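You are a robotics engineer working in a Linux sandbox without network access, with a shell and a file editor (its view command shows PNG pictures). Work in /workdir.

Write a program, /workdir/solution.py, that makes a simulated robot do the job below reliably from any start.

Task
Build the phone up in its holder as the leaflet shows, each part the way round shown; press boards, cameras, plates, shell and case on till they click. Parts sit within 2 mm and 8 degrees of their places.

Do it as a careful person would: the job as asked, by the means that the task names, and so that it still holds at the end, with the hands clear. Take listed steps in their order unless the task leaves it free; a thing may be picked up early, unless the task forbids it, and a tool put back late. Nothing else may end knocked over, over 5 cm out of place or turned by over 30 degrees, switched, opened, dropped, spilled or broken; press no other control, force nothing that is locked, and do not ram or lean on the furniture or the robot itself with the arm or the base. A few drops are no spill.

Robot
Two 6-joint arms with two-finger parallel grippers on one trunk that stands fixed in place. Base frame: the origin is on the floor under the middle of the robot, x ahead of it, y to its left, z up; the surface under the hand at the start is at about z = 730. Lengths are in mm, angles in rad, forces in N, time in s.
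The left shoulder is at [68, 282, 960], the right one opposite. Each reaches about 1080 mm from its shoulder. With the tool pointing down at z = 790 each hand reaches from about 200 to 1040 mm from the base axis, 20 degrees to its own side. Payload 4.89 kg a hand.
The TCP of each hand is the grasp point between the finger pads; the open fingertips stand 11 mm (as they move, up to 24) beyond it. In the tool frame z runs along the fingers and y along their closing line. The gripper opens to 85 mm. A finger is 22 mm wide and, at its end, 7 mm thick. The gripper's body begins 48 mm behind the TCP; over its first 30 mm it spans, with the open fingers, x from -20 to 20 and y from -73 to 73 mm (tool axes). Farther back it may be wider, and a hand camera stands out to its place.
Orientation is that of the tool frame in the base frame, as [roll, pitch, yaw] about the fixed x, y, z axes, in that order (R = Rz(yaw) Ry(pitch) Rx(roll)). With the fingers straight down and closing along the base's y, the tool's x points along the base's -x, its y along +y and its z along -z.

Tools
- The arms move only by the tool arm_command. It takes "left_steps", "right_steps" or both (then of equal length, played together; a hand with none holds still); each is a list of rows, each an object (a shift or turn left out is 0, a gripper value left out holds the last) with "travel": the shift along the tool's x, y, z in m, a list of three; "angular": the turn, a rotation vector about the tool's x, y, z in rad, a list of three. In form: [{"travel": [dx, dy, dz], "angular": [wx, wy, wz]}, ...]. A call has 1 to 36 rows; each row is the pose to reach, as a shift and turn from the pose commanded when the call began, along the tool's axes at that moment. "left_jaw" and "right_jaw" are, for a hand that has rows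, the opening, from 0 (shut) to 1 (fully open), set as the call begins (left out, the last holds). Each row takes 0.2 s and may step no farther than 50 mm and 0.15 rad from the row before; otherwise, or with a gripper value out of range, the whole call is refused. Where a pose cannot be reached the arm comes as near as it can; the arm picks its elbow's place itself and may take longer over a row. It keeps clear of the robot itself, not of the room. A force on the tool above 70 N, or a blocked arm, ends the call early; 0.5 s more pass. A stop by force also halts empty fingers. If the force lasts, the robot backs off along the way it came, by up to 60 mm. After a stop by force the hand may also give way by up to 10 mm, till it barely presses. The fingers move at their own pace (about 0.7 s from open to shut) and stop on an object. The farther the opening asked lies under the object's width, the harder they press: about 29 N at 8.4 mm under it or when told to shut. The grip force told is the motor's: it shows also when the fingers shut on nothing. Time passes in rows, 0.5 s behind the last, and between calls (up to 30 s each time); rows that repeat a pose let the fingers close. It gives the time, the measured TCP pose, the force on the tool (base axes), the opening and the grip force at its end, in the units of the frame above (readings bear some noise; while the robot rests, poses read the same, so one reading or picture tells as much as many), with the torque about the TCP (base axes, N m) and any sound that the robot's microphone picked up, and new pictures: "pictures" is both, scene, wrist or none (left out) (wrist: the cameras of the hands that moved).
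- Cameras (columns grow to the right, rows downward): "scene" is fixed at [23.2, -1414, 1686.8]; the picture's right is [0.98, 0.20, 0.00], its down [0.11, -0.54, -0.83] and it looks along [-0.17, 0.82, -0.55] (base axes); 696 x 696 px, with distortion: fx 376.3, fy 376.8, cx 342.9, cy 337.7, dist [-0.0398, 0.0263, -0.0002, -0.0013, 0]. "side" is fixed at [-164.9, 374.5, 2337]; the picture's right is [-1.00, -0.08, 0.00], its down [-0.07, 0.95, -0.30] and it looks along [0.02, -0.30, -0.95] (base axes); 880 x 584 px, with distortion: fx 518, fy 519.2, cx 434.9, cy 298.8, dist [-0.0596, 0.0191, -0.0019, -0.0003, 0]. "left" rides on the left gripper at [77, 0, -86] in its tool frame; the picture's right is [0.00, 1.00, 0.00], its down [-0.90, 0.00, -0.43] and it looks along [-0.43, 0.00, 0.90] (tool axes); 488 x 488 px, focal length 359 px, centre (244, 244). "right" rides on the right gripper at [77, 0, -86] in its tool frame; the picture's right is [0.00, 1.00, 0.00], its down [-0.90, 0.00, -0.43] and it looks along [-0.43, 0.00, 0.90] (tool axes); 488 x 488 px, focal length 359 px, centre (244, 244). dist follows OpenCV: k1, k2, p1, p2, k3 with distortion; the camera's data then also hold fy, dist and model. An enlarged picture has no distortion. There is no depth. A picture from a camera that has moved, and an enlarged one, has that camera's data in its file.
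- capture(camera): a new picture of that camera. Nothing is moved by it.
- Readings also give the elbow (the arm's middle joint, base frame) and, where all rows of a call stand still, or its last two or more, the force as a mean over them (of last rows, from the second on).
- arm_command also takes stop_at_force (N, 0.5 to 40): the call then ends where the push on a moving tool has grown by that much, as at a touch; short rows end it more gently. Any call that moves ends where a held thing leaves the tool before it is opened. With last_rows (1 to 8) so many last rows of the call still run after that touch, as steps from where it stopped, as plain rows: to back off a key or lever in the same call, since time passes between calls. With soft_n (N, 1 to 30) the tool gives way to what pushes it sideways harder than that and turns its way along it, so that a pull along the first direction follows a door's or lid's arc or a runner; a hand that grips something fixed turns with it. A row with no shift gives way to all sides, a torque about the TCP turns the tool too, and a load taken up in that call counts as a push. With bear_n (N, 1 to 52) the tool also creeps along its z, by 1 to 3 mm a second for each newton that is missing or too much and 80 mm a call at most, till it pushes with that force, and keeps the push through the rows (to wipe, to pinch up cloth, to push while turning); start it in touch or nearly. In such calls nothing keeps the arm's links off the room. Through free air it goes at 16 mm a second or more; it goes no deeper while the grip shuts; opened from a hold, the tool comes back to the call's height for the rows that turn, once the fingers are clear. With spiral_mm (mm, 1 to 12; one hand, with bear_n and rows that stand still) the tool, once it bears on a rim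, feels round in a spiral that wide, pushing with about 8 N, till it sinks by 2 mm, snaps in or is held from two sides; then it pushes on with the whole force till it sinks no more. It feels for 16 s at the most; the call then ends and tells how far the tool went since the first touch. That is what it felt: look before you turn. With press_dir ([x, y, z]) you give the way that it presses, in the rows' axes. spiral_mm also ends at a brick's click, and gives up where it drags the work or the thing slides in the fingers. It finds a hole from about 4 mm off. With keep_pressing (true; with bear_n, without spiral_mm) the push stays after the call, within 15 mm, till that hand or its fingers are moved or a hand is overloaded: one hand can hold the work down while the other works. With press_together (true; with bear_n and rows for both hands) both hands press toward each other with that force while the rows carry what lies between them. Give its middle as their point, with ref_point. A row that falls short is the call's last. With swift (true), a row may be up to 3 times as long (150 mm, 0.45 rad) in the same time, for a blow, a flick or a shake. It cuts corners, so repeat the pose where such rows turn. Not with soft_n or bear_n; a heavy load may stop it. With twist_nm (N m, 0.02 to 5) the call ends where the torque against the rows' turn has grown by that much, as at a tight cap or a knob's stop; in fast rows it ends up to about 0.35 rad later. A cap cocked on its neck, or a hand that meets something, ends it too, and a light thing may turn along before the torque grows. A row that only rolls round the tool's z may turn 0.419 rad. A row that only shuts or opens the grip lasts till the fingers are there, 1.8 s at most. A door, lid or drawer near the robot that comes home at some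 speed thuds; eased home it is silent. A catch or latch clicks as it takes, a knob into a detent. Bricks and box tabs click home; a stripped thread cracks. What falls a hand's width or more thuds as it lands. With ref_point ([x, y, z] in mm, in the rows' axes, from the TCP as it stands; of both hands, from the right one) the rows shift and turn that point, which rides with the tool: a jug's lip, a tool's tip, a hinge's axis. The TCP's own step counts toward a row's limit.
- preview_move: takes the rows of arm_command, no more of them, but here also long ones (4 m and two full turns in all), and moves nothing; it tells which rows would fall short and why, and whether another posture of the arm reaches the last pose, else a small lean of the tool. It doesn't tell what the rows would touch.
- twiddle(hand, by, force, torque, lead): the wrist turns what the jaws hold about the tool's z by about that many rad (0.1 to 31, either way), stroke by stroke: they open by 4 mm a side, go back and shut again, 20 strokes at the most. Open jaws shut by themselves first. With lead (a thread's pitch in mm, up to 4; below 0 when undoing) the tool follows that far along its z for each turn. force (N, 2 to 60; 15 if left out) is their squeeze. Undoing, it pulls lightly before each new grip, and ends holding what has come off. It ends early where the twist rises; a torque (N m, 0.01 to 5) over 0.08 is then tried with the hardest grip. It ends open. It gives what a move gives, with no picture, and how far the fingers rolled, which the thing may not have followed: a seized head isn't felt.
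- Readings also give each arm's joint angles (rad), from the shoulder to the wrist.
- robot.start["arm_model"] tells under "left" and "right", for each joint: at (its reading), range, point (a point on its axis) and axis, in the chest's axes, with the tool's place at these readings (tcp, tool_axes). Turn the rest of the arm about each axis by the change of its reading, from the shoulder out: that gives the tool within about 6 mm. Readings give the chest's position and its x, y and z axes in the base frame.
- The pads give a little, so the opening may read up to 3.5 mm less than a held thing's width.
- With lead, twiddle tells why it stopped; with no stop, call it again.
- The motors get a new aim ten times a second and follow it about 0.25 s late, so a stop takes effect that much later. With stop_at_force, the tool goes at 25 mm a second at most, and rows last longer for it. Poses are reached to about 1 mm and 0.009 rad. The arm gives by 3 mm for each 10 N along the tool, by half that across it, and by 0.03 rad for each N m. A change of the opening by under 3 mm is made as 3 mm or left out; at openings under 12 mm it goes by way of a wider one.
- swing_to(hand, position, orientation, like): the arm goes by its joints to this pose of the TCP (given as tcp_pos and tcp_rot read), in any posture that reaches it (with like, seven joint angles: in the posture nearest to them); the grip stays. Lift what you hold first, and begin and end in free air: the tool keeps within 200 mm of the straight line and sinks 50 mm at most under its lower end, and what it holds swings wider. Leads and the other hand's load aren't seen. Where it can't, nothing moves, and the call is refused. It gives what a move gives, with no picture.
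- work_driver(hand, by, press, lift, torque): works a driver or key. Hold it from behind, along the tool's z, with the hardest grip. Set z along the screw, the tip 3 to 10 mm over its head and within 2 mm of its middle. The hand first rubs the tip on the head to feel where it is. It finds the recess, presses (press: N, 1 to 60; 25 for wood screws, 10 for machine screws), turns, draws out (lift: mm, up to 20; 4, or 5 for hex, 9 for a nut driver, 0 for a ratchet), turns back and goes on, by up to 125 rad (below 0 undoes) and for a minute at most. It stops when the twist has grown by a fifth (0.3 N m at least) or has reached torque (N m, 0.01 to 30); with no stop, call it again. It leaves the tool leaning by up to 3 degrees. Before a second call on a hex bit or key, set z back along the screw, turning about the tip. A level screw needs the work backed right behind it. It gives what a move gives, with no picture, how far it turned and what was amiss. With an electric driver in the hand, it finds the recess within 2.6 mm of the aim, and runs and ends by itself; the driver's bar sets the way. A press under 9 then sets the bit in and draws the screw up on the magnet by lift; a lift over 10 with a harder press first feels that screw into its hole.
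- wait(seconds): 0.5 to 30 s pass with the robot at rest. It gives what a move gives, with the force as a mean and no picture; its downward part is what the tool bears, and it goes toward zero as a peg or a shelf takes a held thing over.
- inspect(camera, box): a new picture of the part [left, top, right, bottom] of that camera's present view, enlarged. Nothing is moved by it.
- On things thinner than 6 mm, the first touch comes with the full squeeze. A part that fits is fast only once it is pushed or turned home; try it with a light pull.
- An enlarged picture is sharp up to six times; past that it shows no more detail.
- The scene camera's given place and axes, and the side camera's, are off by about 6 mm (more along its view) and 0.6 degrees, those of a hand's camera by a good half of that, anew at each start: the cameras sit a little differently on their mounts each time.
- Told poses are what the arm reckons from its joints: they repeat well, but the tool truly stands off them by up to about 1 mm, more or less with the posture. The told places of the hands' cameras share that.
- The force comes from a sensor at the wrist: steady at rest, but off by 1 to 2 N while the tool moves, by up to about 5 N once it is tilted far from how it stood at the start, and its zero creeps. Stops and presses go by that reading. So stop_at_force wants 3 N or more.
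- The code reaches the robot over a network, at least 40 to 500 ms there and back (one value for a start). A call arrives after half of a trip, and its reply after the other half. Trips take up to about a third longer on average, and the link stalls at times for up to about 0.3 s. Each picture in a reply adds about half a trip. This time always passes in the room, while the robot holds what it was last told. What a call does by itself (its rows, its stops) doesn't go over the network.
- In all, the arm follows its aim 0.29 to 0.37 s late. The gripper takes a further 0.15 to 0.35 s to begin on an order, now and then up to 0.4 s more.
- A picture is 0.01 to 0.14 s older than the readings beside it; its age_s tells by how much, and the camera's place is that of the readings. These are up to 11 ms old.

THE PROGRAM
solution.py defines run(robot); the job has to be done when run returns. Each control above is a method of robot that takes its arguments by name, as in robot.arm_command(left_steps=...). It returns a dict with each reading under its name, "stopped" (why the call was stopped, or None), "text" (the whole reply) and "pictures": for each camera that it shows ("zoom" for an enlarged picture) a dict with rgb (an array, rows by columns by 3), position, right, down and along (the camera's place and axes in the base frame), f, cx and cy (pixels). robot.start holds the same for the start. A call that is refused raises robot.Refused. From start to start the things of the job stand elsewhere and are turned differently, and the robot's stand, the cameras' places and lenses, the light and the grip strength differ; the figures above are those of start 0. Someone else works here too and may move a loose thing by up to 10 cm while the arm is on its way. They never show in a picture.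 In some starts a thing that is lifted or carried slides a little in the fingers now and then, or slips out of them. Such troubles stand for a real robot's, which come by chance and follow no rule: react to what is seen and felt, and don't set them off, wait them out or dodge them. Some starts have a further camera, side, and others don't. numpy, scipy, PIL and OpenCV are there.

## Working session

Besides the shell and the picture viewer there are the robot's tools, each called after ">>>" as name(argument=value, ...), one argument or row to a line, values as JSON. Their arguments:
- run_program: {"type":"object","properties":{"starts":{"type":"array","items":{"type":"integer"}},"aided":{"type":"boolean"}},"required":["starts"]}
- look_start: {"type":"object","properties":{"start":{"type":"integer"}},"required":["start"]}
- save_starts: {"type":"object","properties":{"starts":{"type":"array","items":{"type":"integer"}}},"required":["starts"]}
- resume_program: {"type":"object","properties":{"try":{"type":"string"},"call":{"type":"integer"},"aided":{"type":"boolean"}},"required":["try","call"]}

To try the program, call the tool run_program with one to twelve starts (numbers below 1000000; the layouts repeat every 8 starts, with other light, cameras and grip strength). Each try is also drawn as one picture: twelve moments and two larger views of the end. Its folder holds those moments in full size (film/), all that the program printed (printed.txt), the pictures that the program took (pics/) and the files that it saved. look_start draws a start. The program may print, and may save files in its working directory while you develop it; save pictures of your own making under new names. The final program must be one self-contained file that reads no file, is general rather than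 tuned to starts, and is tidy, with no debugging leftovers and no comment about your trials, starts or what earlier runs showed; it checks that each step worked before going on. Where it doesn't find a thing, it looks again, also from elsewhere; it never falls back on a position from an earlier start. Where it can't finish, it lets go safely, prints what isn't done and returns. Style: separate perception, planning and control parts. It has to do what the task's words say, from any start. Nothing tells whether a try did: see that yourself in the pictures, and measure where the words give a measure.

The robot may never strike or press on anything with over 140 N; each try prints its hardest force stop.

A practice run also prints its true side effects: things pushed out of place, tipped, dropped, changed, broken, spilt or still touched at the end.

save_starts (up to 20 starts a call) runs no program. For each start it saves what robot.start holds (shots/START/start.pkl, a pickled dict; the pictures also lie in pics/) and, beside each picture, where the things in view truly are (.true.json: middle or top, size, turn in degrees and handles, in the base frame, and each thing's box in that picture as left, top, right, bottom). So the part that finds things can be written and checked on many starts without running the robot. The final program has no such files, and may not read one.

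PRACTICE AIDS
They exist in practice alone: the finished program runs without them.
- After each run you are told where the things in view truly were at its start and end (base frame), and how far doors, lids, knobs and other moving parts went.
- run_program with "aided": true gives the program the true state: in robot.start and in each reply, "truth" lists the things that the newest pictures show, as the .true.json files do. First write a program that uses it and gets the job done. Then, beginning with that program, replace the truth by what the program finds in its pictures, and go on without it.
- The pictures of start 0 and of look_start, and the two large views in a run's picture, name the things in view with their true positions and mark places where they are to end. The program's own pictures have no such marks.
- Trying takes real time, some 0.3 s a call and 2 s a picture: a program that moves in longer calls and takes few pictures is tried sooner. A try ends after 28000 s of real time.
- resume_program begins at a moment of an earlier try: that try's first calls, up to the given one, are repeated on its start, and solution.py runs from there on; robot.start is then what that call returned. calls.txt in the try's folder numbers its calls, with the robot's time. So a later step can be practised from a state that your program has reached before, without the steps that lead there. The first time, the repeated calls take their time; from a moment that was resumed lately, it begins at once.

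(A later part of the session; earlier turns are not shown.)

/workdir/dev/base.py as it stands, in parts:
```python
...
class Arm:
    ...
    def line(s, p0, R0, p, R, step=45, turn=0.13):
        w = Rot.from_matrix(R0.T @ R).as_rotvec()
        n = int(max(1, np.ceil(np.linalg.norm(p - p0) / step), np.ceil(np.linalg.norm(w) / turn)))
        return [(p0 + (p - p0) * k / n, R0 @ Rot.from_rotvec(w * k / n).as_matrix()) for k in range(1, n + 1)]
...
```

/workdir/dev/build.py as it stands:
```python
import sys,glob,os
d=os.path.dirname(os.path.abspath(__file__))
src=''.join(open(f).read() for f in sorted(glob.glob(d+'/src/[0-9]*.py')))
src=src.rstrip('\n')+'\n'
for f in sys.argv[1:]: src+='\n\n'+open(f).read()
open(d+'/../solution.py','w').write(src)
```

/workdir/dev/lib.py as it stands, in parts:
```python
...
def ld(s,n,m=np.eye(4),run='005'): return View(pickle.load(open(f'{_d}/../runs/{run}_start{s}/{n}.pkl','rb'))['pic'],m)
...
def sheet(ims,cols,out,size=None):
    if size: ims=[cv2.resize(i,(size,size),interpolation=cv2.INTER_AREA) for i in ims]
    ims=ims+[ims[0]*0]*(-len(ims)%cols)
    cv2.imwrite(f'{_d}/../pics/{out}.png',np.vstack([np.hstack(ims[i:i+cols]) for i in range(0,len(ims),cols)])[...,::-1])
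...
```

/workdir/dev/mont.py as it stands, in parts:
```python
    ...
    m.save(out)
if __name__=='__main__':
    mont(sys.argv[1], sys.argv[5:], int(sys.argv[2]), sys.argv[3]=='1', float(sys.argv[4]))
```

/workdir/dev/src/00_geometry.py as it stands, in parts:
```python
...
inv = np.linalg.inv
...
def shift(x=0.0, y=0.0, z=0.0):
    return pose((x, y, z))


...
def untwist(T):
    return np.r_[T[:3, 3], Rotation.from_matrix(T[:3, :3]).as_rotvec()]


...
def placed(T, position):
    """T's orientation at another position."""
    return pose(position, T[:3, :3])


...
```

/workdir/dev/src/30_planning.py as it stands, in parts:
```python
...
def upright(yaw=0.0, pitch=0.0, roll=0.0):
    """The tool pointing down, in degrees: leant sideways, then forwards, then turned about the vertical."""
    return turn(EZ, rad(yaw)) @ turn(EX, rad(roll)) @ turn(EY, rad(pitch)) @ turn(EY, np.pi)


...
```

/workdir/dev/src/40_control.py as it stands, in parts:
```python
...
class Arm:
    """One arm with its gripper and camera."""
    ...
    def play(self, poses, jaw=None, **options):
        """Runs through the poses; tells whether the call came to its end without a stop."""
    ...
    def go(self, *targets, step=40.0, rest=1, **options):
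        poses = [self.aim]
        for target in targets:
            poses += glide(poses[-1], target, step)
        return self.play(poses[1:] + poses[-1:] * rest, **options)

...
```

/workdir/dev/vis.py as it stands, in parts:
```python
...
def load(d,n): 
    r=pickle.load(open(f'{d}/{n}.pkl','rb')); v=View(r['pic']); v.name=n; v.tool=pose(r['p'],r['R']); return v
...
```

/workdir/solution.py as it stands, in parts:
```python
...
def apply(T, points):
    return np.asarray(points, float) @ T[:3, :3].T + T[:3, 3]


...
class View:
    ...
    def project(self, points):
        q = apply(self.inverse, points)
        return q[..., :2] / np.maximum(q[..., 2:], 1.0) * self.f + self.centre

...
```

```bash
cd /workdir; cut -c1-150 runs/006_start3/printed.txt | grep -v "^right_\|^chest\|elbow" | head -70
```

```text
jaw 0 0.0 z [ 0.1  0.3 24.4] [0.7 0.5 0.6] later [ 0.1  0.3 24.4] [0.4 0.2 0.3] 0.1 stopped in row 14 (left hand): the force on the tool changed by as
time: 12.9
left_tcp_pos: [485.1, 150.3, 757.4]
left_tcp_rot: [-3.141, 0.0, -3.14]
left_contact_force: [0.4, 0.3, 0.4]
left_mean force: [0.54, 0.41, 0.62]
left_ft_torque: [-0.06, 0.08, 0.0]
left_opening: 0.0
left_gripper_force: 24.3
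left_joint angles: [0.295, 0.466, 0.0, 2.157, 2.621, 1.571, 0.297]
push [ 0.1  0.3 24.4] [ 0.1  0.3 22.9] [-0.2  0.8  3.1]
push [ 0.1  0.3 24.4] [ 0.1  0.3 21.4] [-1.7  1.2  8.6]
push [ 0.1  0.3 24.4] [ 0.1  0.3 19.9] [-2.2  1.6 11.3]
push [ 0.1  0.2 24.3] [ 0.1  0.3 18.4] [-3.2  2.1 16.6]
jaw 0 0.0 z [ 0.   0.5 24.3] [0.3 0.2 0.5] later [ 0.   0.5 24.3] [-0.1  0.3  0.7] 0.03 stopped in row 10 (left hand): the force on the tool changed b
jaw 7 8.1 z [-0.6  0.4 24.7] [-0.4  0.1  0.8] later [-0.6  0.4 24.7] [-0.7  0.3  0.5] 0.03 stopped in row 9 (left hand): the force on the tool changed
jaw 14 13.9 z [-0.7 -0.8 24.6] [0.4 0.  1.1] later [-0.7 -0.8 24.6] [0.3 0.  0.6] 0.03 stopped in row 10 (left hand): the force on the tool changed by
jaw 19 18.9 z [ 0.3 -0.7 24.7] [-0.4  0.7  0.1] later [ 0.3 -0.7 24.7] [-0.3  0.2  0.1] 0.03 stopped in row 9 (left hand): the force on the tool chang
jaw 26 26.0 z [ 0.3  0.5 24. ] [ 0.  -0.1  1.1] later [ 0.3  0.5 24. ] [-0.5 -0.1  0.8] 0.03 stopped in row 11 (left hand): the force on the tool chan
jaw 35 34.7 z [ 0.3  0.6 23.5] [ 0.1 -0.1  0. ] later [ 0.3  0.6 23.5] [-0.1 -0.1 -0.4] 0.04 stopped in row 11 (left hand): the force on the tool chan
jaw 50 49.9 z [-0.1 -0.4 21.2] [-0.5  0.2 -0.7] later [-0.1 -0.5 21.2] [-0.6  0.  -0.3] 0.04 stopped in row 17 (left hand): the force on the tool chan
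jaw 61 60.8 z [-0.1  0.3 19. ] [0.4 0.7 1.2] later [-0.1  0.3 19. ] [0.  0.4 1. ] 0.04 stopped in row 10 (left hand): the force on the tool changed by
jaw 73 73.2 z [ 0.1  0.1 15.6] [-0.3  0.2  1.2] later [ 0.1  0.1 15.6] [-0.3  0.4  1.3] 0.04 stopped in row 17 (left hand): the force on the tool chan
jaw 85 85.2 z [ 0.2  0.3 11.1] [0.8 0.  1.2] later [ 0.2  0.3 11.1] [ 0.3 -0.3  1. ] 0.05 stopped in row 27 (left hand): the force on the tool changed
jaw 0 0.0 z [-0.5  0.  25.7] [0.1 0.2 0.3] later [-0.5 -0.1 25.7] [0.2 0.4 0.1] 0.49 stopped in row 13 (left hand): the force on the tool changed by a
jaw 0 0.0 z [ 0.2  0.3 26.4] [-0.1  0.5  1.2] later [ 0.2  0.3 26.4] [0.1 0.2 1. ] 0.41 stopped in row 11 (left hand): the force on the tool changed b
jaw 0 0.0 z [ 0.   0.  26.5] [0.6 0.6 0. ] later [ 0.   0.  26.5] [ 0.5  0.6 -0.5] 0.23 stopped in row 11 (left hand): the force on the tool changed b
jaw 0 0.0 z [ 0.1  0.2 24.8] [-0.2  0.1  0.9] later [ 0.1  0.2 24.8] [0.2 0.3 0.4] 0.35 stopped in row 16 (left hand): the force on the tool changed b
jaw 0 0.0 z [ 0.3  0.7 25.9] [-0.2 -0.5  0.5] later [ 0.4  0.7 25.9] [-0.7 -0.6  0.3] 0.23 stopped in row 14 (left hand): the force on the tool change
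jaw 0 0.0 z [ 0.6  0.7 26.4] [0.  0.5 0.4] later [ 0.7  0.7 26.4] [0.2 0.1 0.3] 0.51 stopped in row 9 (left hand): the force on the tool changed by as
jaw 0 0.0 z [ 0.5  0.7 26.6] [-0.3 -0.8  1.3] later [ 0.5  0.7 26.6] [-0.6 -0.7  1.1] 0.54 stopped in row 11 (left hand): the force on the tool change
jaw 0 0.0 z [ 0.   0.2 25.1] [-0.3  0.   0.2] later [ 0.1  0.3 25.1] [-0.7  0.2  0. ] 0.63 stopped in row 15 (left hand): the force on the tool change
jaw 0 0.0 z [ 0.1  0.1 24.6] [ 0.1 -0.3  0.9] later [ 0.2  0.1 24.6] [ 0.4 -0.4  0.7] 0.45 stopped in row 15 (left hand): the force on the tool change
jaw 0 0.0 z [ 0.9  0.1 24.3] [-0.8 -0.6  1.5] later [ 0.9  0.1 24.3] [-0.3 -0.7  1.2] 0.25 stopped in row 14 (left hand): the force on the tool change
jaw 0 0.0 z [ 0.4  0.9 22.9] [0.4 0.1 0.4] later [ 0.5  0.9 22.9] [0.3 0.  0. ] 0.59 stopped in row 16 (left hand): the force on the tool changed by a
jaw 0 0.0 z [ 0.   0.4 24.2] [0.1 0.5 1.3] later [ 0.   0.4 24.3] [-0.2  0.6  1. ] 0.39 stopped in row 17 (left hand): the force on the tool changed b
jaw 0 0.0 z [ 0.1 -0.5 24.6] [0.3 0.2 1. ] later [ 0.1 -0.5 24.6] [0.5 0.6 0.6] 0.4 stopped in row 5 (left hand): the force on the tool changed by as 
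jaw 0 0.0 z [-0.3 -0.6 24.2] [-0.3 -0.4  0.6] later [-0.3 -0.6 24.2] [-0.4 -0.1  0.5] 0.31 stopped in row 4 (left hand): the force on the tool changed
jaw 0 0.0 z [ 0.2  0.1 24.3] [ 0.  -0.7  0.7] later [ 0.1  0.1 24.3] [ 0.  -0.3  0.4] 0.55 stopped in row 3 (left hand): the force on the tool changed
jaw 0 0.0 z [-0.4 -0.1 24.2] [ 0.6 -0.4  0.5] later [-0.4 -0.1 24.2] [0.5 0.  0.2] 0.47 stopped in row 7 (left hand): the force on the tool changed by
bear 4 [ 0.  -0.6 24. ] [0.3 0.5 3.3] None
after [ 0.  -0.6 24. ] [0.3 0.6 3.6]
up [-0.2 -0.4 32.7] [ 0.  -0.6 34. ]
bear 10 [ 0.9  0.7 24.3] [-1.8  0.9  9.4] None
after [ 0.9  0.7 24.3] [-1.8  0.7  9.1]
up [ 0.2  0.6 31.2] [ 0.9  0.7 34.3]
bear 25 [-0.1 -0.1 24.3] [1.1 1.1 1.7] stopped in row 2 (left hand): the force on the tool passed its limit at 70 N (the readings are from after the s
after [-0.3 -0.2 24.3] [0.6 0.3 0.6]
up [-0.3 -0.2 34. ] [-0.3 -0.2 34.3]
time: 337.3
left_tcp_pos: [484.8, 180.5, 758.4]
left_tcp_rot: [3.14, 0.0, -3.138]
left_contact_force: [0.4, 0.8, 1.0]
left_mean force: [0.43, 0.71, 0.99]
left_ft_torque: [-0.12, 0.05, -0.01]
left_opening: 0.0
left_gripper_force: 27.2
left_joint angles: [0.236, 0.44, 0.0, 2.201, 2.641, 1.573, 0.239]
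left joints allow a turn about the tool's z of: [3.142, -2.793]
stops so far: 1, the hardest at 70 N
```

```bash
cd /workdir/dev; cat > x2.py <<'E'
np.set_printoptions(precision=2,suppress=True,linewidth=170)
def run(robot):
    A=Arm(robot,'left')
    T=placed(upright(),[570,40,810.])
    def show(n): 
        x=untwist(inv(A.aim)@A.tcp); print(n.ljust(8),'aim',A.aim[:3,3]-T[:3,3],'tcp',A.tcp[:3,3]-T[:3,3],'err',A.tcp[:3,3]-A.aim[:3,3],np.degrees(x[3:]))
    A.go(T,jaw=26); show('arrive')
    for k in range(3): A.play([A.aim]*2); show('hold')
    for d in (0.2,0.2,0.2,0.2,0.5,0.5,-0.5,-0.5,-0.2,-0.2,1,1,-1,-1): A.go(shift(x=d)@A.aim); show('x%.1f'%d)
    for d in (0.3,0.3,0.3,-0.3,-0.3,-0.3): A.go(shift(y=d)@A.aim); show('y%.1f'%d)
    for d in (-1,-1,-1,-2,-2,-2,-4,-4,-4,8,8,-8,-8,20,-20): A.go(shift(z=d)@A.aim); show('z%.1f'%d)
    for d in (-5,-5,5,5): A.go(shift(z=d)@A.aim,step=0.5); show('slow%.1f'%d)
    for d in (-5,-5,5,5): A.go(shift(z=d)@A.aim,step=0.5,stop_at_force=3); show('stop%.1f'%d)
    for d in (30,26,10,26): A.go(A.aim,jaw=d,rest=3); show('jaw%.1f'%d)
E
python build.py x2.py
```

```text
(no output)
```

>>> run_program(
  starts=[3],
  aided=true,
)

```text
start 3: the program ran to its end; ended at 76 s after 51 calls; force stops 0; side effects: none; picture: runs/007_start3/film.png
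truly, at the start (base frame, mm): earpiece middle [620.0, 255.0, 743.0], turned -90.0 degrees; loudspeaker middle [434.0, 238.0, 736.0], turned -90.0 degrees; lithium battery middle [630.0, -165.0, 743.0], turned -90.0 degrees; sim carrier middle [632.0, -238.0, 737.0], turned -99.0 degrees; main board middle [530.0, 195.0, 741.0], turned -90.0 degrees; board shield middle [619.0, 206.0, 740.0], turned -86.0 degrees; large camera middle [440.0, 195.0, 744.0], turned -90.0 degrees; small camera middle [530.0, 140.0, 743.0], turned -90.0 degrees; charging board middle [579.0, 166.0, 735.0], turned -93.0 degrees; antenna plate middle [565.0, 255.0, 738.0], turned -90.0 degrees; rear shell middle [440.0, -200.0, 743.0], turned -90.0 degrees; bumper case middle [535.0, -200.0, 745.0], turned -90.0 degrees; precision driver middle [626.0, 351.0, 795.0], turned -90.0 degrees; precision driver middle [662.0, 351.0, 795.0], turned -90.0 degrees; precision driver middle [626.0, 387.0, 795.0], turned -90.0 degrees; precision driver middle [662.0, 387.0, 795.0], turned -90.0 degrees
truly, at the end (base frame, mm): earpiece middle [620.0, 255.0, 743.0], turned -90.0 degrees; loudspeaker middle [434.0, 238.0, 736.0], turned -90.0 degrees; lithium battery middle [630.0, -165.0, 743.0], turned -90.0 degrees; sim carrier middle [632.0, -238.0, 737.0], turned -99.0 degrees; main board middle [530.0, 195.0, 741.0], turned -90.0 degrees; board shield middle [619.0, 206.0, 740.0], turned -86.0 degrees; large camera middle [440.0, 195.0, 744.0], turned -90.0 degrees; small camera middle [530.0, 140.0, 743.0], turned -90.0 degrees; charging board middle [579.0, 166.0, 735.0], turned -93.0 degrees; antenna plate middle [565.0, 255.0, 738.0], turned -90.0 degrees; rear shell middle [440.0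, -200.0, 743.0], turned -90.0 degrees; bumper case middle [535.0, -200.0, 745.0], turned -90.0 degrees; phone chassis middle [580.0, 0.0, 755.0], turned -90.0 degrees; phone leaflet middle [860.0, 4.0, 863.0], turned -93.0 degrees; precision driver middle [626.0, 351.0, 795.0], turned -90.0 degrees; precision driver middle [662.0, 351.0, 795.0], turned -90.0 degrees
0.11 -0.21]
z-1.0    aim [ 0.4 -0.  -2. ] tcp [ 0.6 -0.2 -1.7] err [ 0.2 -0.2  0.3] [ 0.03 -0.11 -0.21]
z-1.0    aim [ 0.4 -0.  -3. ] tcp [ 0.6 -0.2 -2.9] err [ 0.2 -0.2  0.1] [ 0.03 -0.11 -0.21]
z-2.0    aim [ 0.4 -0.  -5. ] tcp [ 0.4  0.  -5.1] err [ 0.   0.  -0.1] [ 0.03 -0.11 -0.21]
z-2.0    aim [ 0.4 -0.  -7. ] tcp [ 0.4  0.1 -6.9] err [0.  0.1 0.1] [ 0.03 -0.11 -0.21]
z-2.0    aim [ 0.4 -0.  -9. ] tcp [ 0.3 -0.1 -8.9] err [-0.1 -0.1  0.1] [ 0.03 -0.11 -0.21]
z-4.0    aim [  0.4  -0.  -13. ] tcp [  0.6   0.  -13. ] err [0.2 0.  0. ] [ 0.03 -0.11 -0.21]
z-4.0    aim [  0.4  -0.  -17. ] tcp [  0.6  -0.2 -16.9] err [ 0.2 -0.2  0.1] [ 0.03 -0.11 -0.21]
z-4.0    aim [  0.4  -0.  -21. ] tcp [  0.7  -0.3 -21. ] err [ 0.3 -0.3  0. ] [ 0.03 -0.11 -0.21]
z8.0     aim [  0.4  -0.  -13. ] tcp [  0.5  -0.1 -13.5] err [ 0.1 -0.1 -0.5] [ 0.03 -0.11 -0.09]
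z8.0     aim [ 0.4 -0.  -5. ] tcp [ 0.5 -0.1 -4.9] err [ 0.1 -0.1  0.1] [ 0.03 -0.11 -0.21]
z-8.0    aim [  0.4  -0.  -13. ] tcp [  0.4  -0.2 -12.6] err [ 0.  -0.2  0.4] [ 0.03 -0.11 -0.21]
z-8.0    aim [  0.4  -0.  -21. ] tcp [  0.5   0.  -21. ] err [0.1 0.  0. ] [ 0.03 -0.11 -0.21]
z20.0    aim [ 0.4 -0.  -1. ] tcp [ 0.6 -0.1 -1.1] err [ 0.2 -0.1 -0.1] [ 0.03 -0.23 -0.09]
z-20.0   aim [  0.4  -0.  -21. ] tcp [  0.2  -0.2 -21.3] err [-0.2 -0.2 -0.3] [ 0.03 -0.11 -0.21]
slow-5.0 aim [  0.4  -0.  -26. ] tcp [  0.4   0.  -25.6] err [0.  0.  0.4] [ 0.09 -0.11 -0.09]
slow-5.0 aim [  0.4  -0.  -31. ] tcp [  0.7   0.1 -29.8] err [0.3 0.1 1.2] [ 0.03 -0.23 -0.09]
slow5.0  aim [  0.4  -0.  -26. ] tcp [  0.4   0.1 -26.9] err [ 0.   0.1 -0.9] [ 0.03 -0.11 -0.21]
slow5.0  aim [  0.4  -0.  -21. ] tcp [  0.3   0.4 -21.4] err [-0.1  0.4 -0.4] [ 0.03 -0.11 -0.21]
stop-5.0 aim [  0.4  -0.  -26. ] tcp [  0.3   0.3 -25.6] err [-0.1  0.3  0.4] [ 0.03 -0.11 -0.21]
stop-5.0 aim [  0.4  -0.  -31. ] tcp [  0.7   0.3 -29.7] err [0.3 0.3 1.3] [ 0.03 -0.11 -0.09]
stop5.0  aim [  0.4  -0.  -26. ] tcp [  0.4   0.3 -26.7] err [ 0.   0.3 -0.7] [ 0.03 -0.11 -0.21]
stop5.0  aim [  0.4  -0.  -21. ] tcp [  0.4   0.4 -21.3] err [ 0.   0.4 -0.3] [ 0.03 -0.11 -0.09]
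jaw30.0  aim [  0.4  -0.  -21. ] tcp [  0.4   0.4 -21.3] err [ 0.   0.4 -0.3] [ 0.03 -0.11 -0.21]
jaw26.0  aim [  0.4  -0.  -21. ] tcp [  0.3   0.4 -21.3] err [-0.1  0.4 -0.3] [ 0.03 -0.11 -0.21]
jaw10.0  aim [  0.4  -0.  -21. ] tcp [  0.4   0.4 -21.3] err [ 0.   0.4 -0.3] [ 0.03 -0.11 -0.21]
jaw26.0  aim [  0.4  -0.  -21. ] tcp [  0.4   0.4 -21.3] err [ 0.   0.4 -0.3] [ 0.03 -0.11 -0.21]
```

```bash
cd /workdir; head -32 runs/007_start3/printed.txt
```

```text
arrive   aim [-0. -0. -0.] tcp [-0.6 -0.3 -0.2] err [-0.6 -0.3 -0.2] [ 0.03 -0.11 -0.09]
hold     aim [-0. -0. -0.] tcp [-0.5  0.   0. ] err [-0.5  0.   0. ] [ 0.03 -0.11 -0.21]
hold     aim [-0. -0. -0.] tcp [-0.5  0.  -0.1] err [-0.5  0.  -0.1] [ 0.03 -0.11 -0.21]
hold     aim [-0. -0. -0.] tcp [-0.5 -0.1 -0.1] err [-0.5 -0.1 -0.1] [ 0.03 -0.11 -0.21]
x0.2     aim [ 0.2 -0.  -0. ] tcp [ 0.4 -0.1  0. ] err [ 0.2 -0.1  0. ] [ 0.03 -0.11 -0.21]
x0.2     aim [ 0.4 -0.  -0. ] tcp [ 0.4 -0.1  0. ] err [ 0.  -0.1  0. ] [ 0.03 -0.11 -0.21]
x0.2     aim [ 0.6 -0.  -0. ] tcp [ 0.4 -0.1  0. ] err [-0.2 -0.1  0. ] [ 0.03 -0.11 -0.21]
x0.2     aim [ 0.8 -0.  -0. ] tcp [ 0.4 -0.1  0. ] err [-0.4 -0.1  0. ] [ 0.03 -0.11 -0.21]
x0.5     aim [ 1.3 -0.  -0. ] tcp [ 1.3 -0.2 -0.1] err [-0.  -0.2 -0.1] [ 0.03 -0.11 -0.21]
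x0.5     aim [ 1.8 -0.  -0. ] tcp [ 1.3 -0.2 -0.1] err [-0.5 -0.2 -0.1] [ 0.03 -0.11 -0.21]
x-0.5    aim [ 1.3 -0.  -0. ] tcp [ 1.3 -0.2 -0.1] err [-0.  -0.2 -0.1] [ 0.03 -0.11 -0.21]
x-0.5    aim [ 0.8 -0.  -0. ] tcp [ 0.3 -0.2  0.1] err [-0.5 -0.2  0.1] [ 0.03 -0.11 -0.09]
x-0.2    aim [ 0.6 -0.  -0. ] tcp [ 0.3 -0.2  0.1] err [-0.3 -0.2  0.1] [ 0.03 -0.11 -0.21]
x-0.2    aim [ 0.4 -0.  -0. ] tcp [ 0.3 -0.2  0.1] err [-0.1 -0.2  0.1] [ 0.03 -0.11 -0.21]
x1.0     aim [ 1.4 -0.  -0. ] tcp [ 1.4 -0.1 -0.2] err [ 0.  -0.1 -0.2] [ 0.03 -0.11 -0.21]
x1.0     aim [ 2.4 -0.  -0. ] tcp [2.3 0.  0.1] err [-0.1  0.   0.1] [ 0.03 -0.11 -0.21]
x-1.0    aim [ 1.4 -0.  -0. ] tcp [1.4 0.  0.1] err [0.  0.  0.1] [ 0.03 -0.11 -0.09]
x-1.0    aim [ 0.4 -0.  -0. ] tcp [ 0.4  0.  -0.2] err [ 0.   0.  -0.2] [ 0.03 -0.11 -0.21]
y0.3     aim [ 0.4  0.3 -0. ] tcp [ 0.4  0.  -0.2] err [ 0.  -0.3 -0.2] [ 0.03 -0.11 -0.21]
y0.3     aim [ 0.4  0.6 -0. ] tcp [0.3 1.  0.1] err [-0.1  0.4  0.1] [ 0.03 -0.11 -0.21]
y0.3     aim [ 0.4  0.9 -0. ] tcp [0.3 1.  0.1] err [-0.1  0.1  0.1] [ 0.03 -0.11 -0.21]
y-0.3    aim [ 0.4  0.6 -0. ] tcp [0.3 1.  0. ] err [-0.1  0.4  0. ] [ 0.03 -0.11 -0.21]
y-0.3    aim [ 0.4  0.3 -0. ] tcp [0.3 1.  0. ] err [-0.1  0.7  0. ] [ 0.03 -0.11 -0.21]
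y-0.3    aim [ 0.4 -0.  -0. ] tcp [ 0.5  0.  -0.1] err [ 0.1  0.  -0.1] [ 0.03 -0.11 -0.09]
z-1.0    aim [ 0.4 -0.  -1. ] tcp [ 0.3 -0.1 -0.8] err [-0.1 -0.1  0.2] [ 0.03 -0.11 -0.21]
z-1.0    aim [ 0.4 -0.  -2. ] tcp [ 0.6 -0.2 -1.7] err [ 0.2 -0.2  0.3] [ 0.03 -0.11 -0.21]
z-1.0    aim [ 0.4 -0.  -3. ] tcp [ 0.6 -0.2 -2.9] err [ 0.2 -0.2  0.1] [ 0.03 -0.11 -0.21]
z-2.0    aim [ 0.4 -0.  -5. ] tcp [ 0.4  0.  -5.1] err [ 0.   0.  -0.1] [ 0.03 -0.11 -0.21]
z-2.0    aim [ 0.4 -0.  -7. ] tcp [ 0.4  0.1 -6.9] err [0.  0.1 0.1] [ 0.03 -0.11 -0.21]
z-2.0    aim [ 0.4 -0.  -9. ] tcp [ 0.3 -0.1 -8.9] err [-0.1 -0.1  0.1] [ 0.03 -0.11 -0.21]
z-4.0    aim [  0.4  -0.  -13. ] tcp [  0.6   0.  -13. ] err [0.2 0.  0. ] [ 0.03 -0.11 -0.21]
z-4.0    aim [  0.4  -0.  -17. ] tcp [  0.6  -0.2 -16.9] err [ 0.2 -0.2  0.1] [ 0.03 -0.11 -0.21]
```

```bash
cd /workdir
cd dev; cat > t_tray.py <<'E'
from lib import *
cal=pickle.load(open('cal.pkl','rb'))
def ortho(v,C,z,x0,x1,y0,y1,k):
    X,Y=np.meshgrid(np.arange(x1,x0,-1/k),np.arange(y1,y0,-1/k),indexing='ij')
    P=apply(C,np.dstack([X,Y,np.full_like(X,z)])); px=v.project(P).astype(np.float32)
    return cv2.remap(v.rgb,px[...,0],px[...,1],cv2.INTER_CUBIC)
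if __name__=='__main__':
  for h,(y0,y1) in (('l',(105,290)),('r',(-290,-105))):
    for s in range(8,16):
        m,C=cal[s,h]; v=ld(s,h+'tray',m)
        o=ortho(v,C,-18.2,-180,85,y0,y1,4).astype(float)
        blue=o[...,2]-o[...,0]
        def edges(p):
            g=np.abs(np.gradient(gaussian_filter1d(p,2))); n=len(g); a=g[:n//8].argmax(); b=n-1-g[::-1][:n//8].argmax(); return a/4,b/4
        a,b=edges(np.median(blue[:,100:-100],1)); c,d=edges(np.median(blue[100:-100],0))
        print(h,s,'x',85-b,85-a,'y',y1-d,y1-c,'size',b-a,d-c,'mid',85-(a+b)/2,y1-(c+d)/2)
  ims=[]
  for s,x,y in ((8,-140,255),(11,40,140),(9,40,195),(11,-50,255),(10,40,255),(12,-50,140),(13,-50,195),(10,-50,195)):
    m,C=cal[s,'l']; v=ld(s,'ltray',m); o=ortho(v,C,-11.2,x-24,x+24,y-24,y+24,8).astype(float); o=np.clip(o/np.median(o)*128,0,255).astype(np.uint8)
    for k in range(-20,21,5): cv2.line(o,(192+8*k,0),(192+8*k,8),(255,0,0)); cv2.line(o,(0,192+8*k),(8,192+8*k),(255,0,0))
    ims.append(o)
  sheet(ims,4,'a')
E
python t_tray.py; python - <<'E'
import json
for s in range(8):
    for c in ('scene',):
        t=json.load(open(f'/workdir/shots/{s}/pics/000_{c}.true.json'))
        t=t if isinstance(t,list) else t.get('things',t)
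        print(s,[(x['name'],x['centre'],x['size'],x['yaw'],x.get('tilt'),x.get('foot_top_z')) for x in t if 'leaf' in x['name'] or 'holder' in x['name'] or 'tray' in x['name'] or 'rack' in x['name']])
E
```

```text
l 8 x -179.25 84.5 y 115.25 279.75 size 263.75 164.5 mid -47.375 197.5
l 9 x -179.0 85.0 y 116.0 280.5 size 264.0 164.5 mid -47.0 198.25
l 10 x -179.0 85.0 y 115.75 280.5 size 264.0 164.75 mid -47.0 198.125
l 11 x -179.25 58.25 y 115.25 280.5 size 237.5 165.25 mid -60.5 197.875
l 12 x -179.0 85.0 y 115.5 280.25 size 264.0 164.75 mid -47.0 197.875
l 13 x -179.25 84.5 y 115.25 280.0 size 263.75 164.75 mid -47.375 197.625
l 14 x -179.0 53.25 y 115.0 279.75 size 232.25 164.75 mid -62.875 197.375
l 15 x -179.25 59.5 y 115.0 279.75 size 238.75 164.75 mid -59.875 197.375
r 8 x -173.0 61.25 y -279.75 -115.0 size 234.25 164.75 mid -55.875 -197.375
r 9 x -172.5 52.25 y -279.0 -114.5 size 224.75 164.5 mid -60.125 -196.75
r 10 x -173.0 67.25 y -279.5 -115.0 size 240.25 164.5 mid -52.875 -197.25
r 11 x -173.0 61.25 y -279.5 -114.75 size 234.25 164.75 mid -55.875 -197.125
r 12 x -173.0 84.5 y -279.75 -115.25 size 257.5 164.5 mid -44.25 -197.5
r 13 x -179.0 62.5 y -279.5 -114.75 size 241.5 164.75 mid -58.25 -197.125
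r 14 x -179.0 63.75 y -279.75 -115.25 size 242.75 164.5 mid -57.625 -197.5
r 15 x -179.25 53.25 y -279.75 -115.0 size 232.5 164.75 mid -63.0 -197.375
0 []
1 []
2 []
3 []
4 []
5 []
6 []
7 []
```

View /workdir/pics/a.png

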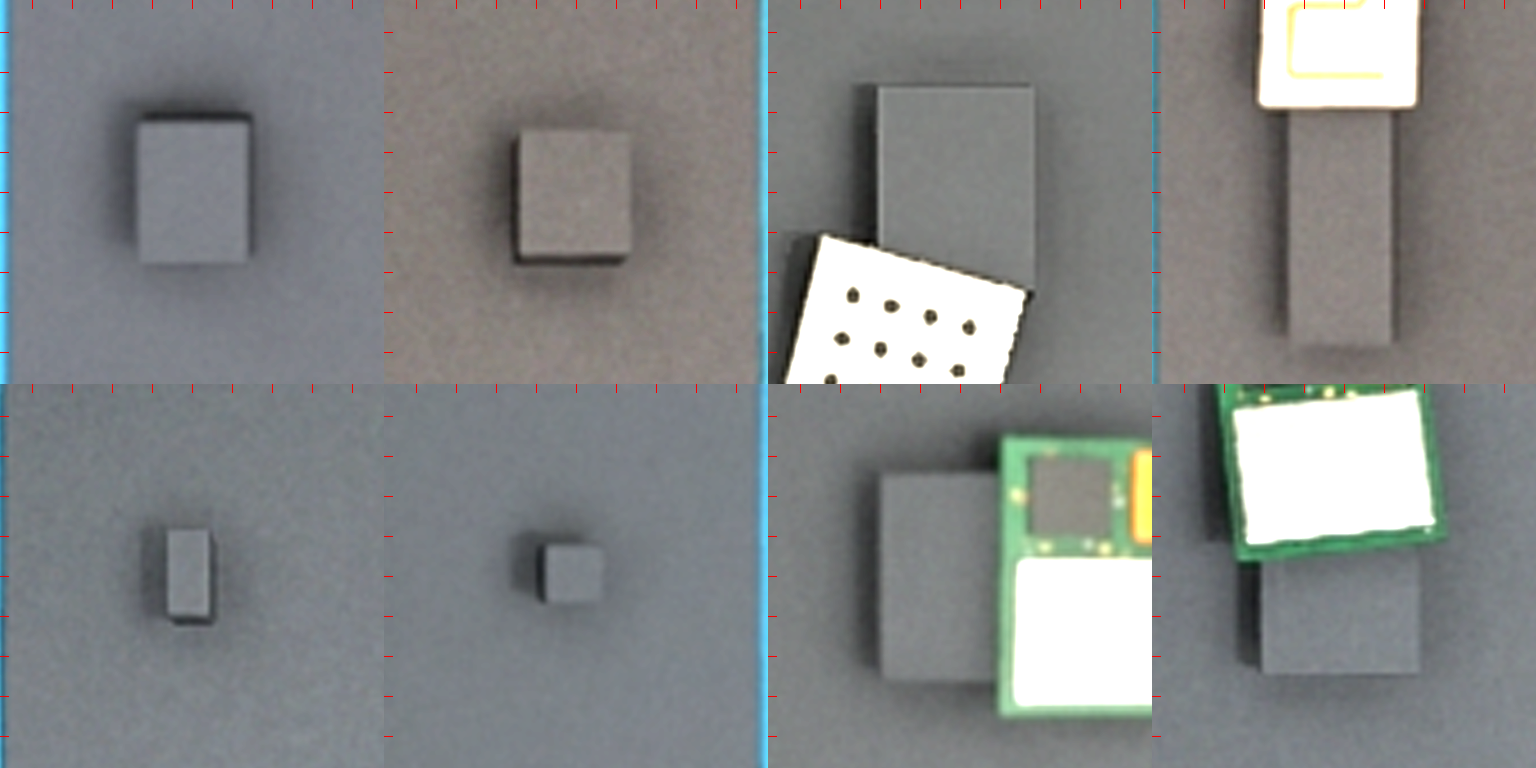

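```bash
cd /workdir/dev; cat > x3.py <<'E'
np.set_printoptions(precision=2,suppress=True,linewidth=170)
def run(robot):
    def touch(A,name,x,y,z0,yaw=0,pitch=0):
        R=upright(yaw,pitch)
        corner=np.array([0,0,24.35]) if pitch==0 else max((np.array([s*11,0,24.35]) for s in (1,-1)),key=lambda c:-(R[:3,:3]@c)[2])
        T=placed(R,[x,y,z0+3])@shift(*-corner)
        A.go(shift(z=16)@T,jaw=0,rest=0); A.go(T)
        A.go(shift(z=-9)@T,step=0.7,stop_at_force=3)
        z=A.tcp[2,3]; A.aim=placed(T,[T[0,3],T[1,3],z])
        A.go(shift(z=-1.5)@A.aim,rest=2)
        p=apply(A.tcp,corner); print(A.side[0],name.ljust(12),p,'%.1f N'%A.force[2])
        A.go(placed(T,[T[0,3],T[1,3],T[2,3]-z0+775]),rest=0)
    A=Arm(robot,'left'); A.go(placed(upright(),[580,0,830]),jaw=0)
    for a in [('floor',580,-10,753),('floor90',580,-10,753,90),('lip',580+26,-10,757),('rim',580+27.4+11,-10,756),('mainposts',580+8,28,760),('mainposts2',580-23,50,760),('antposts',580+25,-51,760),('antposts2',580-18,-41,760),
              ('raised',573,39,755),('rib bat',573,24.5,757),('rib mid',579,-51,757),('rib ear',575,58,757),('rib cam',580+24,40,757),('chgfloor',567,-51,753,0,25),('block',580-31.5-11,60,752),('tray',485,150,733),('ped',620,140,740),
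              ('main can',523-5,195,743),('main chips',530+17,195,743),('large',440,195,747),('small',530,140,747),('motor',440,140,746),('ear',620,255,745),('spk',434,232,739),('usb',579,160,737),('mat',485,80,730)]:
        touch(A,*a)
    A.go(placed(upright(),[500,280,950]))
    A=Arm(robot,'right'); A.go(placed(upright(),[580,0,830]),jaw=0)
    for a in [('floor',580,-10,753),('floor90',580,-10,753,90),('tray',485,-150,733),('bat',630,-165,746),('shell',440,-200,746),('case',535,-200,751),('ped',630,-254,740)]:
        touch(A,*a)
    A.go(placed(upright(),[500,-280,950]))
E
python build.py x3.py
```

```text
(no output)
```

>>> run_program(
  starts=[3],
  aided=true,
)

```text
start 3: the program ran to its end; ended at 245 s after 169 calls; force stops 0; side effects: none; picture: runs/008_start3/film.png
truly, at the start (base frame, mm): earpiece middle [620.0, 255.0, 743.0], turned -90.0 degrees; loudspeaker middle [434.0, 238.0, 736.0], turned -90.0 degrees; lithium battery middle [630.0, -165.0, 743.0], turned -90.0 degrees; sim carrier middle [632.0, -238.0, 737.0], turned -99.0 degrees; main board middle [530.0, 195.0, 741.0], turned -90.0 degrees; board shield middle [619.0, 206.0, 740.0], turned -86.0 degrees; large camera middle [440.0, 195.0, 744.0], turned -90.0 degrees; small camera middle [530.0, 140.0, 743.0], turned -90.0 degrees; charging board middle [579.0, 166.0, 735.0], turned -93.0 degrees; antenna plate middle [565.0, 255.0, 738.0], turned -90.0 degrees; rear shell middle [440.0, -200.0, 743.0], turned -90.0 degrees; bumper case middle [535.0, -200.0, 745.0], turned -90.0 degrees; precision driver middle [626.0, 351.0, 795.0], turned -90.0 degrees; precision driver middle [662.0, 351.0, 795.0], turned -90.0 degrees; precision driver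 middle [626.0, 387.0, 795.0], turned -90.0 degrees; precision driver middle [662.0, 387.0, 795.0], turned -90.0 degrees
truly, at the end (base frame, mm): earpiece middle [620.0, 255.0, 743.0], turned -90.0 degrees; loudspeaker middle [434.0, 238.0, 736.0], turned -90.0 degrees; lithium battery middle [630.0, -165.0, 743.0], turned -90.0 degrees; sim carrier middle [632.0, -238.0, 737.0], turned -99.0 degrees; main board middle [530.0, 195.0, 742.0], turned -90.0 degrees; board shield middle [619.0, 206.0, 740.0], turned -86.0 degrees; large camera middle [440.0, 195.0, 744.0], turned -90.0 degrees; small camera middle [530.0, 140.0, 743.0], turned -90.0 degrees; charging board middle [579.0, 166.0, 735.0], turned -93.0 degrees; antenna plate middle [565.0, 255.0, 738.0], turned -90.0 degrees; rear shell middle [440.0, -200.0, 743.0], turned -90.0 degrees; bumper case middle [535.0, -200.0, 745.0], turned -90.0 degrees; precision driver middle [626.0, 351.0, 795.0], turned -90.0 degrees; precision driver middle [626.0, 387.0, 795.0], turned -90.0 degrees; precision driver middle [662.0, 351.0, 795.0], turned -90.0 degrees; spare bit middle [548.0, 367.0, 748.0], turned -90.0 degrees
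l floor        [579.75 -10.14 752.85] 3.0 N
l floor90      [579.89 -10.05 752.85] 4.8 N
l lip          [605.3   -9.76 757.35] 2.5 N
l rim          [617.95 -10.16 757.25] 3.1 N
l mainposts    [587.6   28.14 760.15] 3.2 N
l mainposts2   [556.6   49.84 759.95] 3.3 N
l antposts     [604.8  -50.86 759.95] 3.6 N
l antposts2    [561.4  -41.06 759.85] 4.5 N
l raised       [572.9   38.94 755.35] 3.2 N
l rib bat      [572.8   24.64 755.85] 3.4 N
l rib mid      [578.55 -50.96 756.15] 3.6 N
l rib ear      [575.    57.19 756.25] 2.3 N
l rib cam      [603.3   40.04 757.35] 3.6 N
l chgfloor     [566.98 -51.26 754.48] 3.8 N
l block        [537.1   60.39 751.55] 3.4 N
l tray         [484.65 149.89 732.85] 3.5 N
l ped          [619.35 139.99 740.05] 2.9 N
l main can     [517.8  195.14 742.65] 3.0 N
l main chips   [546.3  194.84 742.65] 2.8 N
l large        [440.   195.34 746.85] 3.3 N
l small        [530.   139.94 746.55] 3.5 N
l motor        [439.4  139.74 745.35] 3.7 N
l ear          [619.6  255.34 745.25] 2.7 N
l spk          [434.2  231.84 738.25] 3.7 N
l usb          [578.6  159.94 737.25] 2.8 N
l mat          [484.4   79.84 730.05] 3.7 N
r floor        [579.9   -9.74 752.85] 3.4 N
r floor90      [580.29 -10.35 752.75] 3.9 N
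r tray         [ 484.85 -150.64  732.75] 4.4 N
r bat          [ 629.95 -165.54  745.85] 3.3 N
r shell        [ 440.15 -200.44  745.45] 3.8 N
r case         [ 534.95 -200.34  750.45] 3.3 N
r ped          [ 630.35 -254.24  739.75] 4.2 N
```

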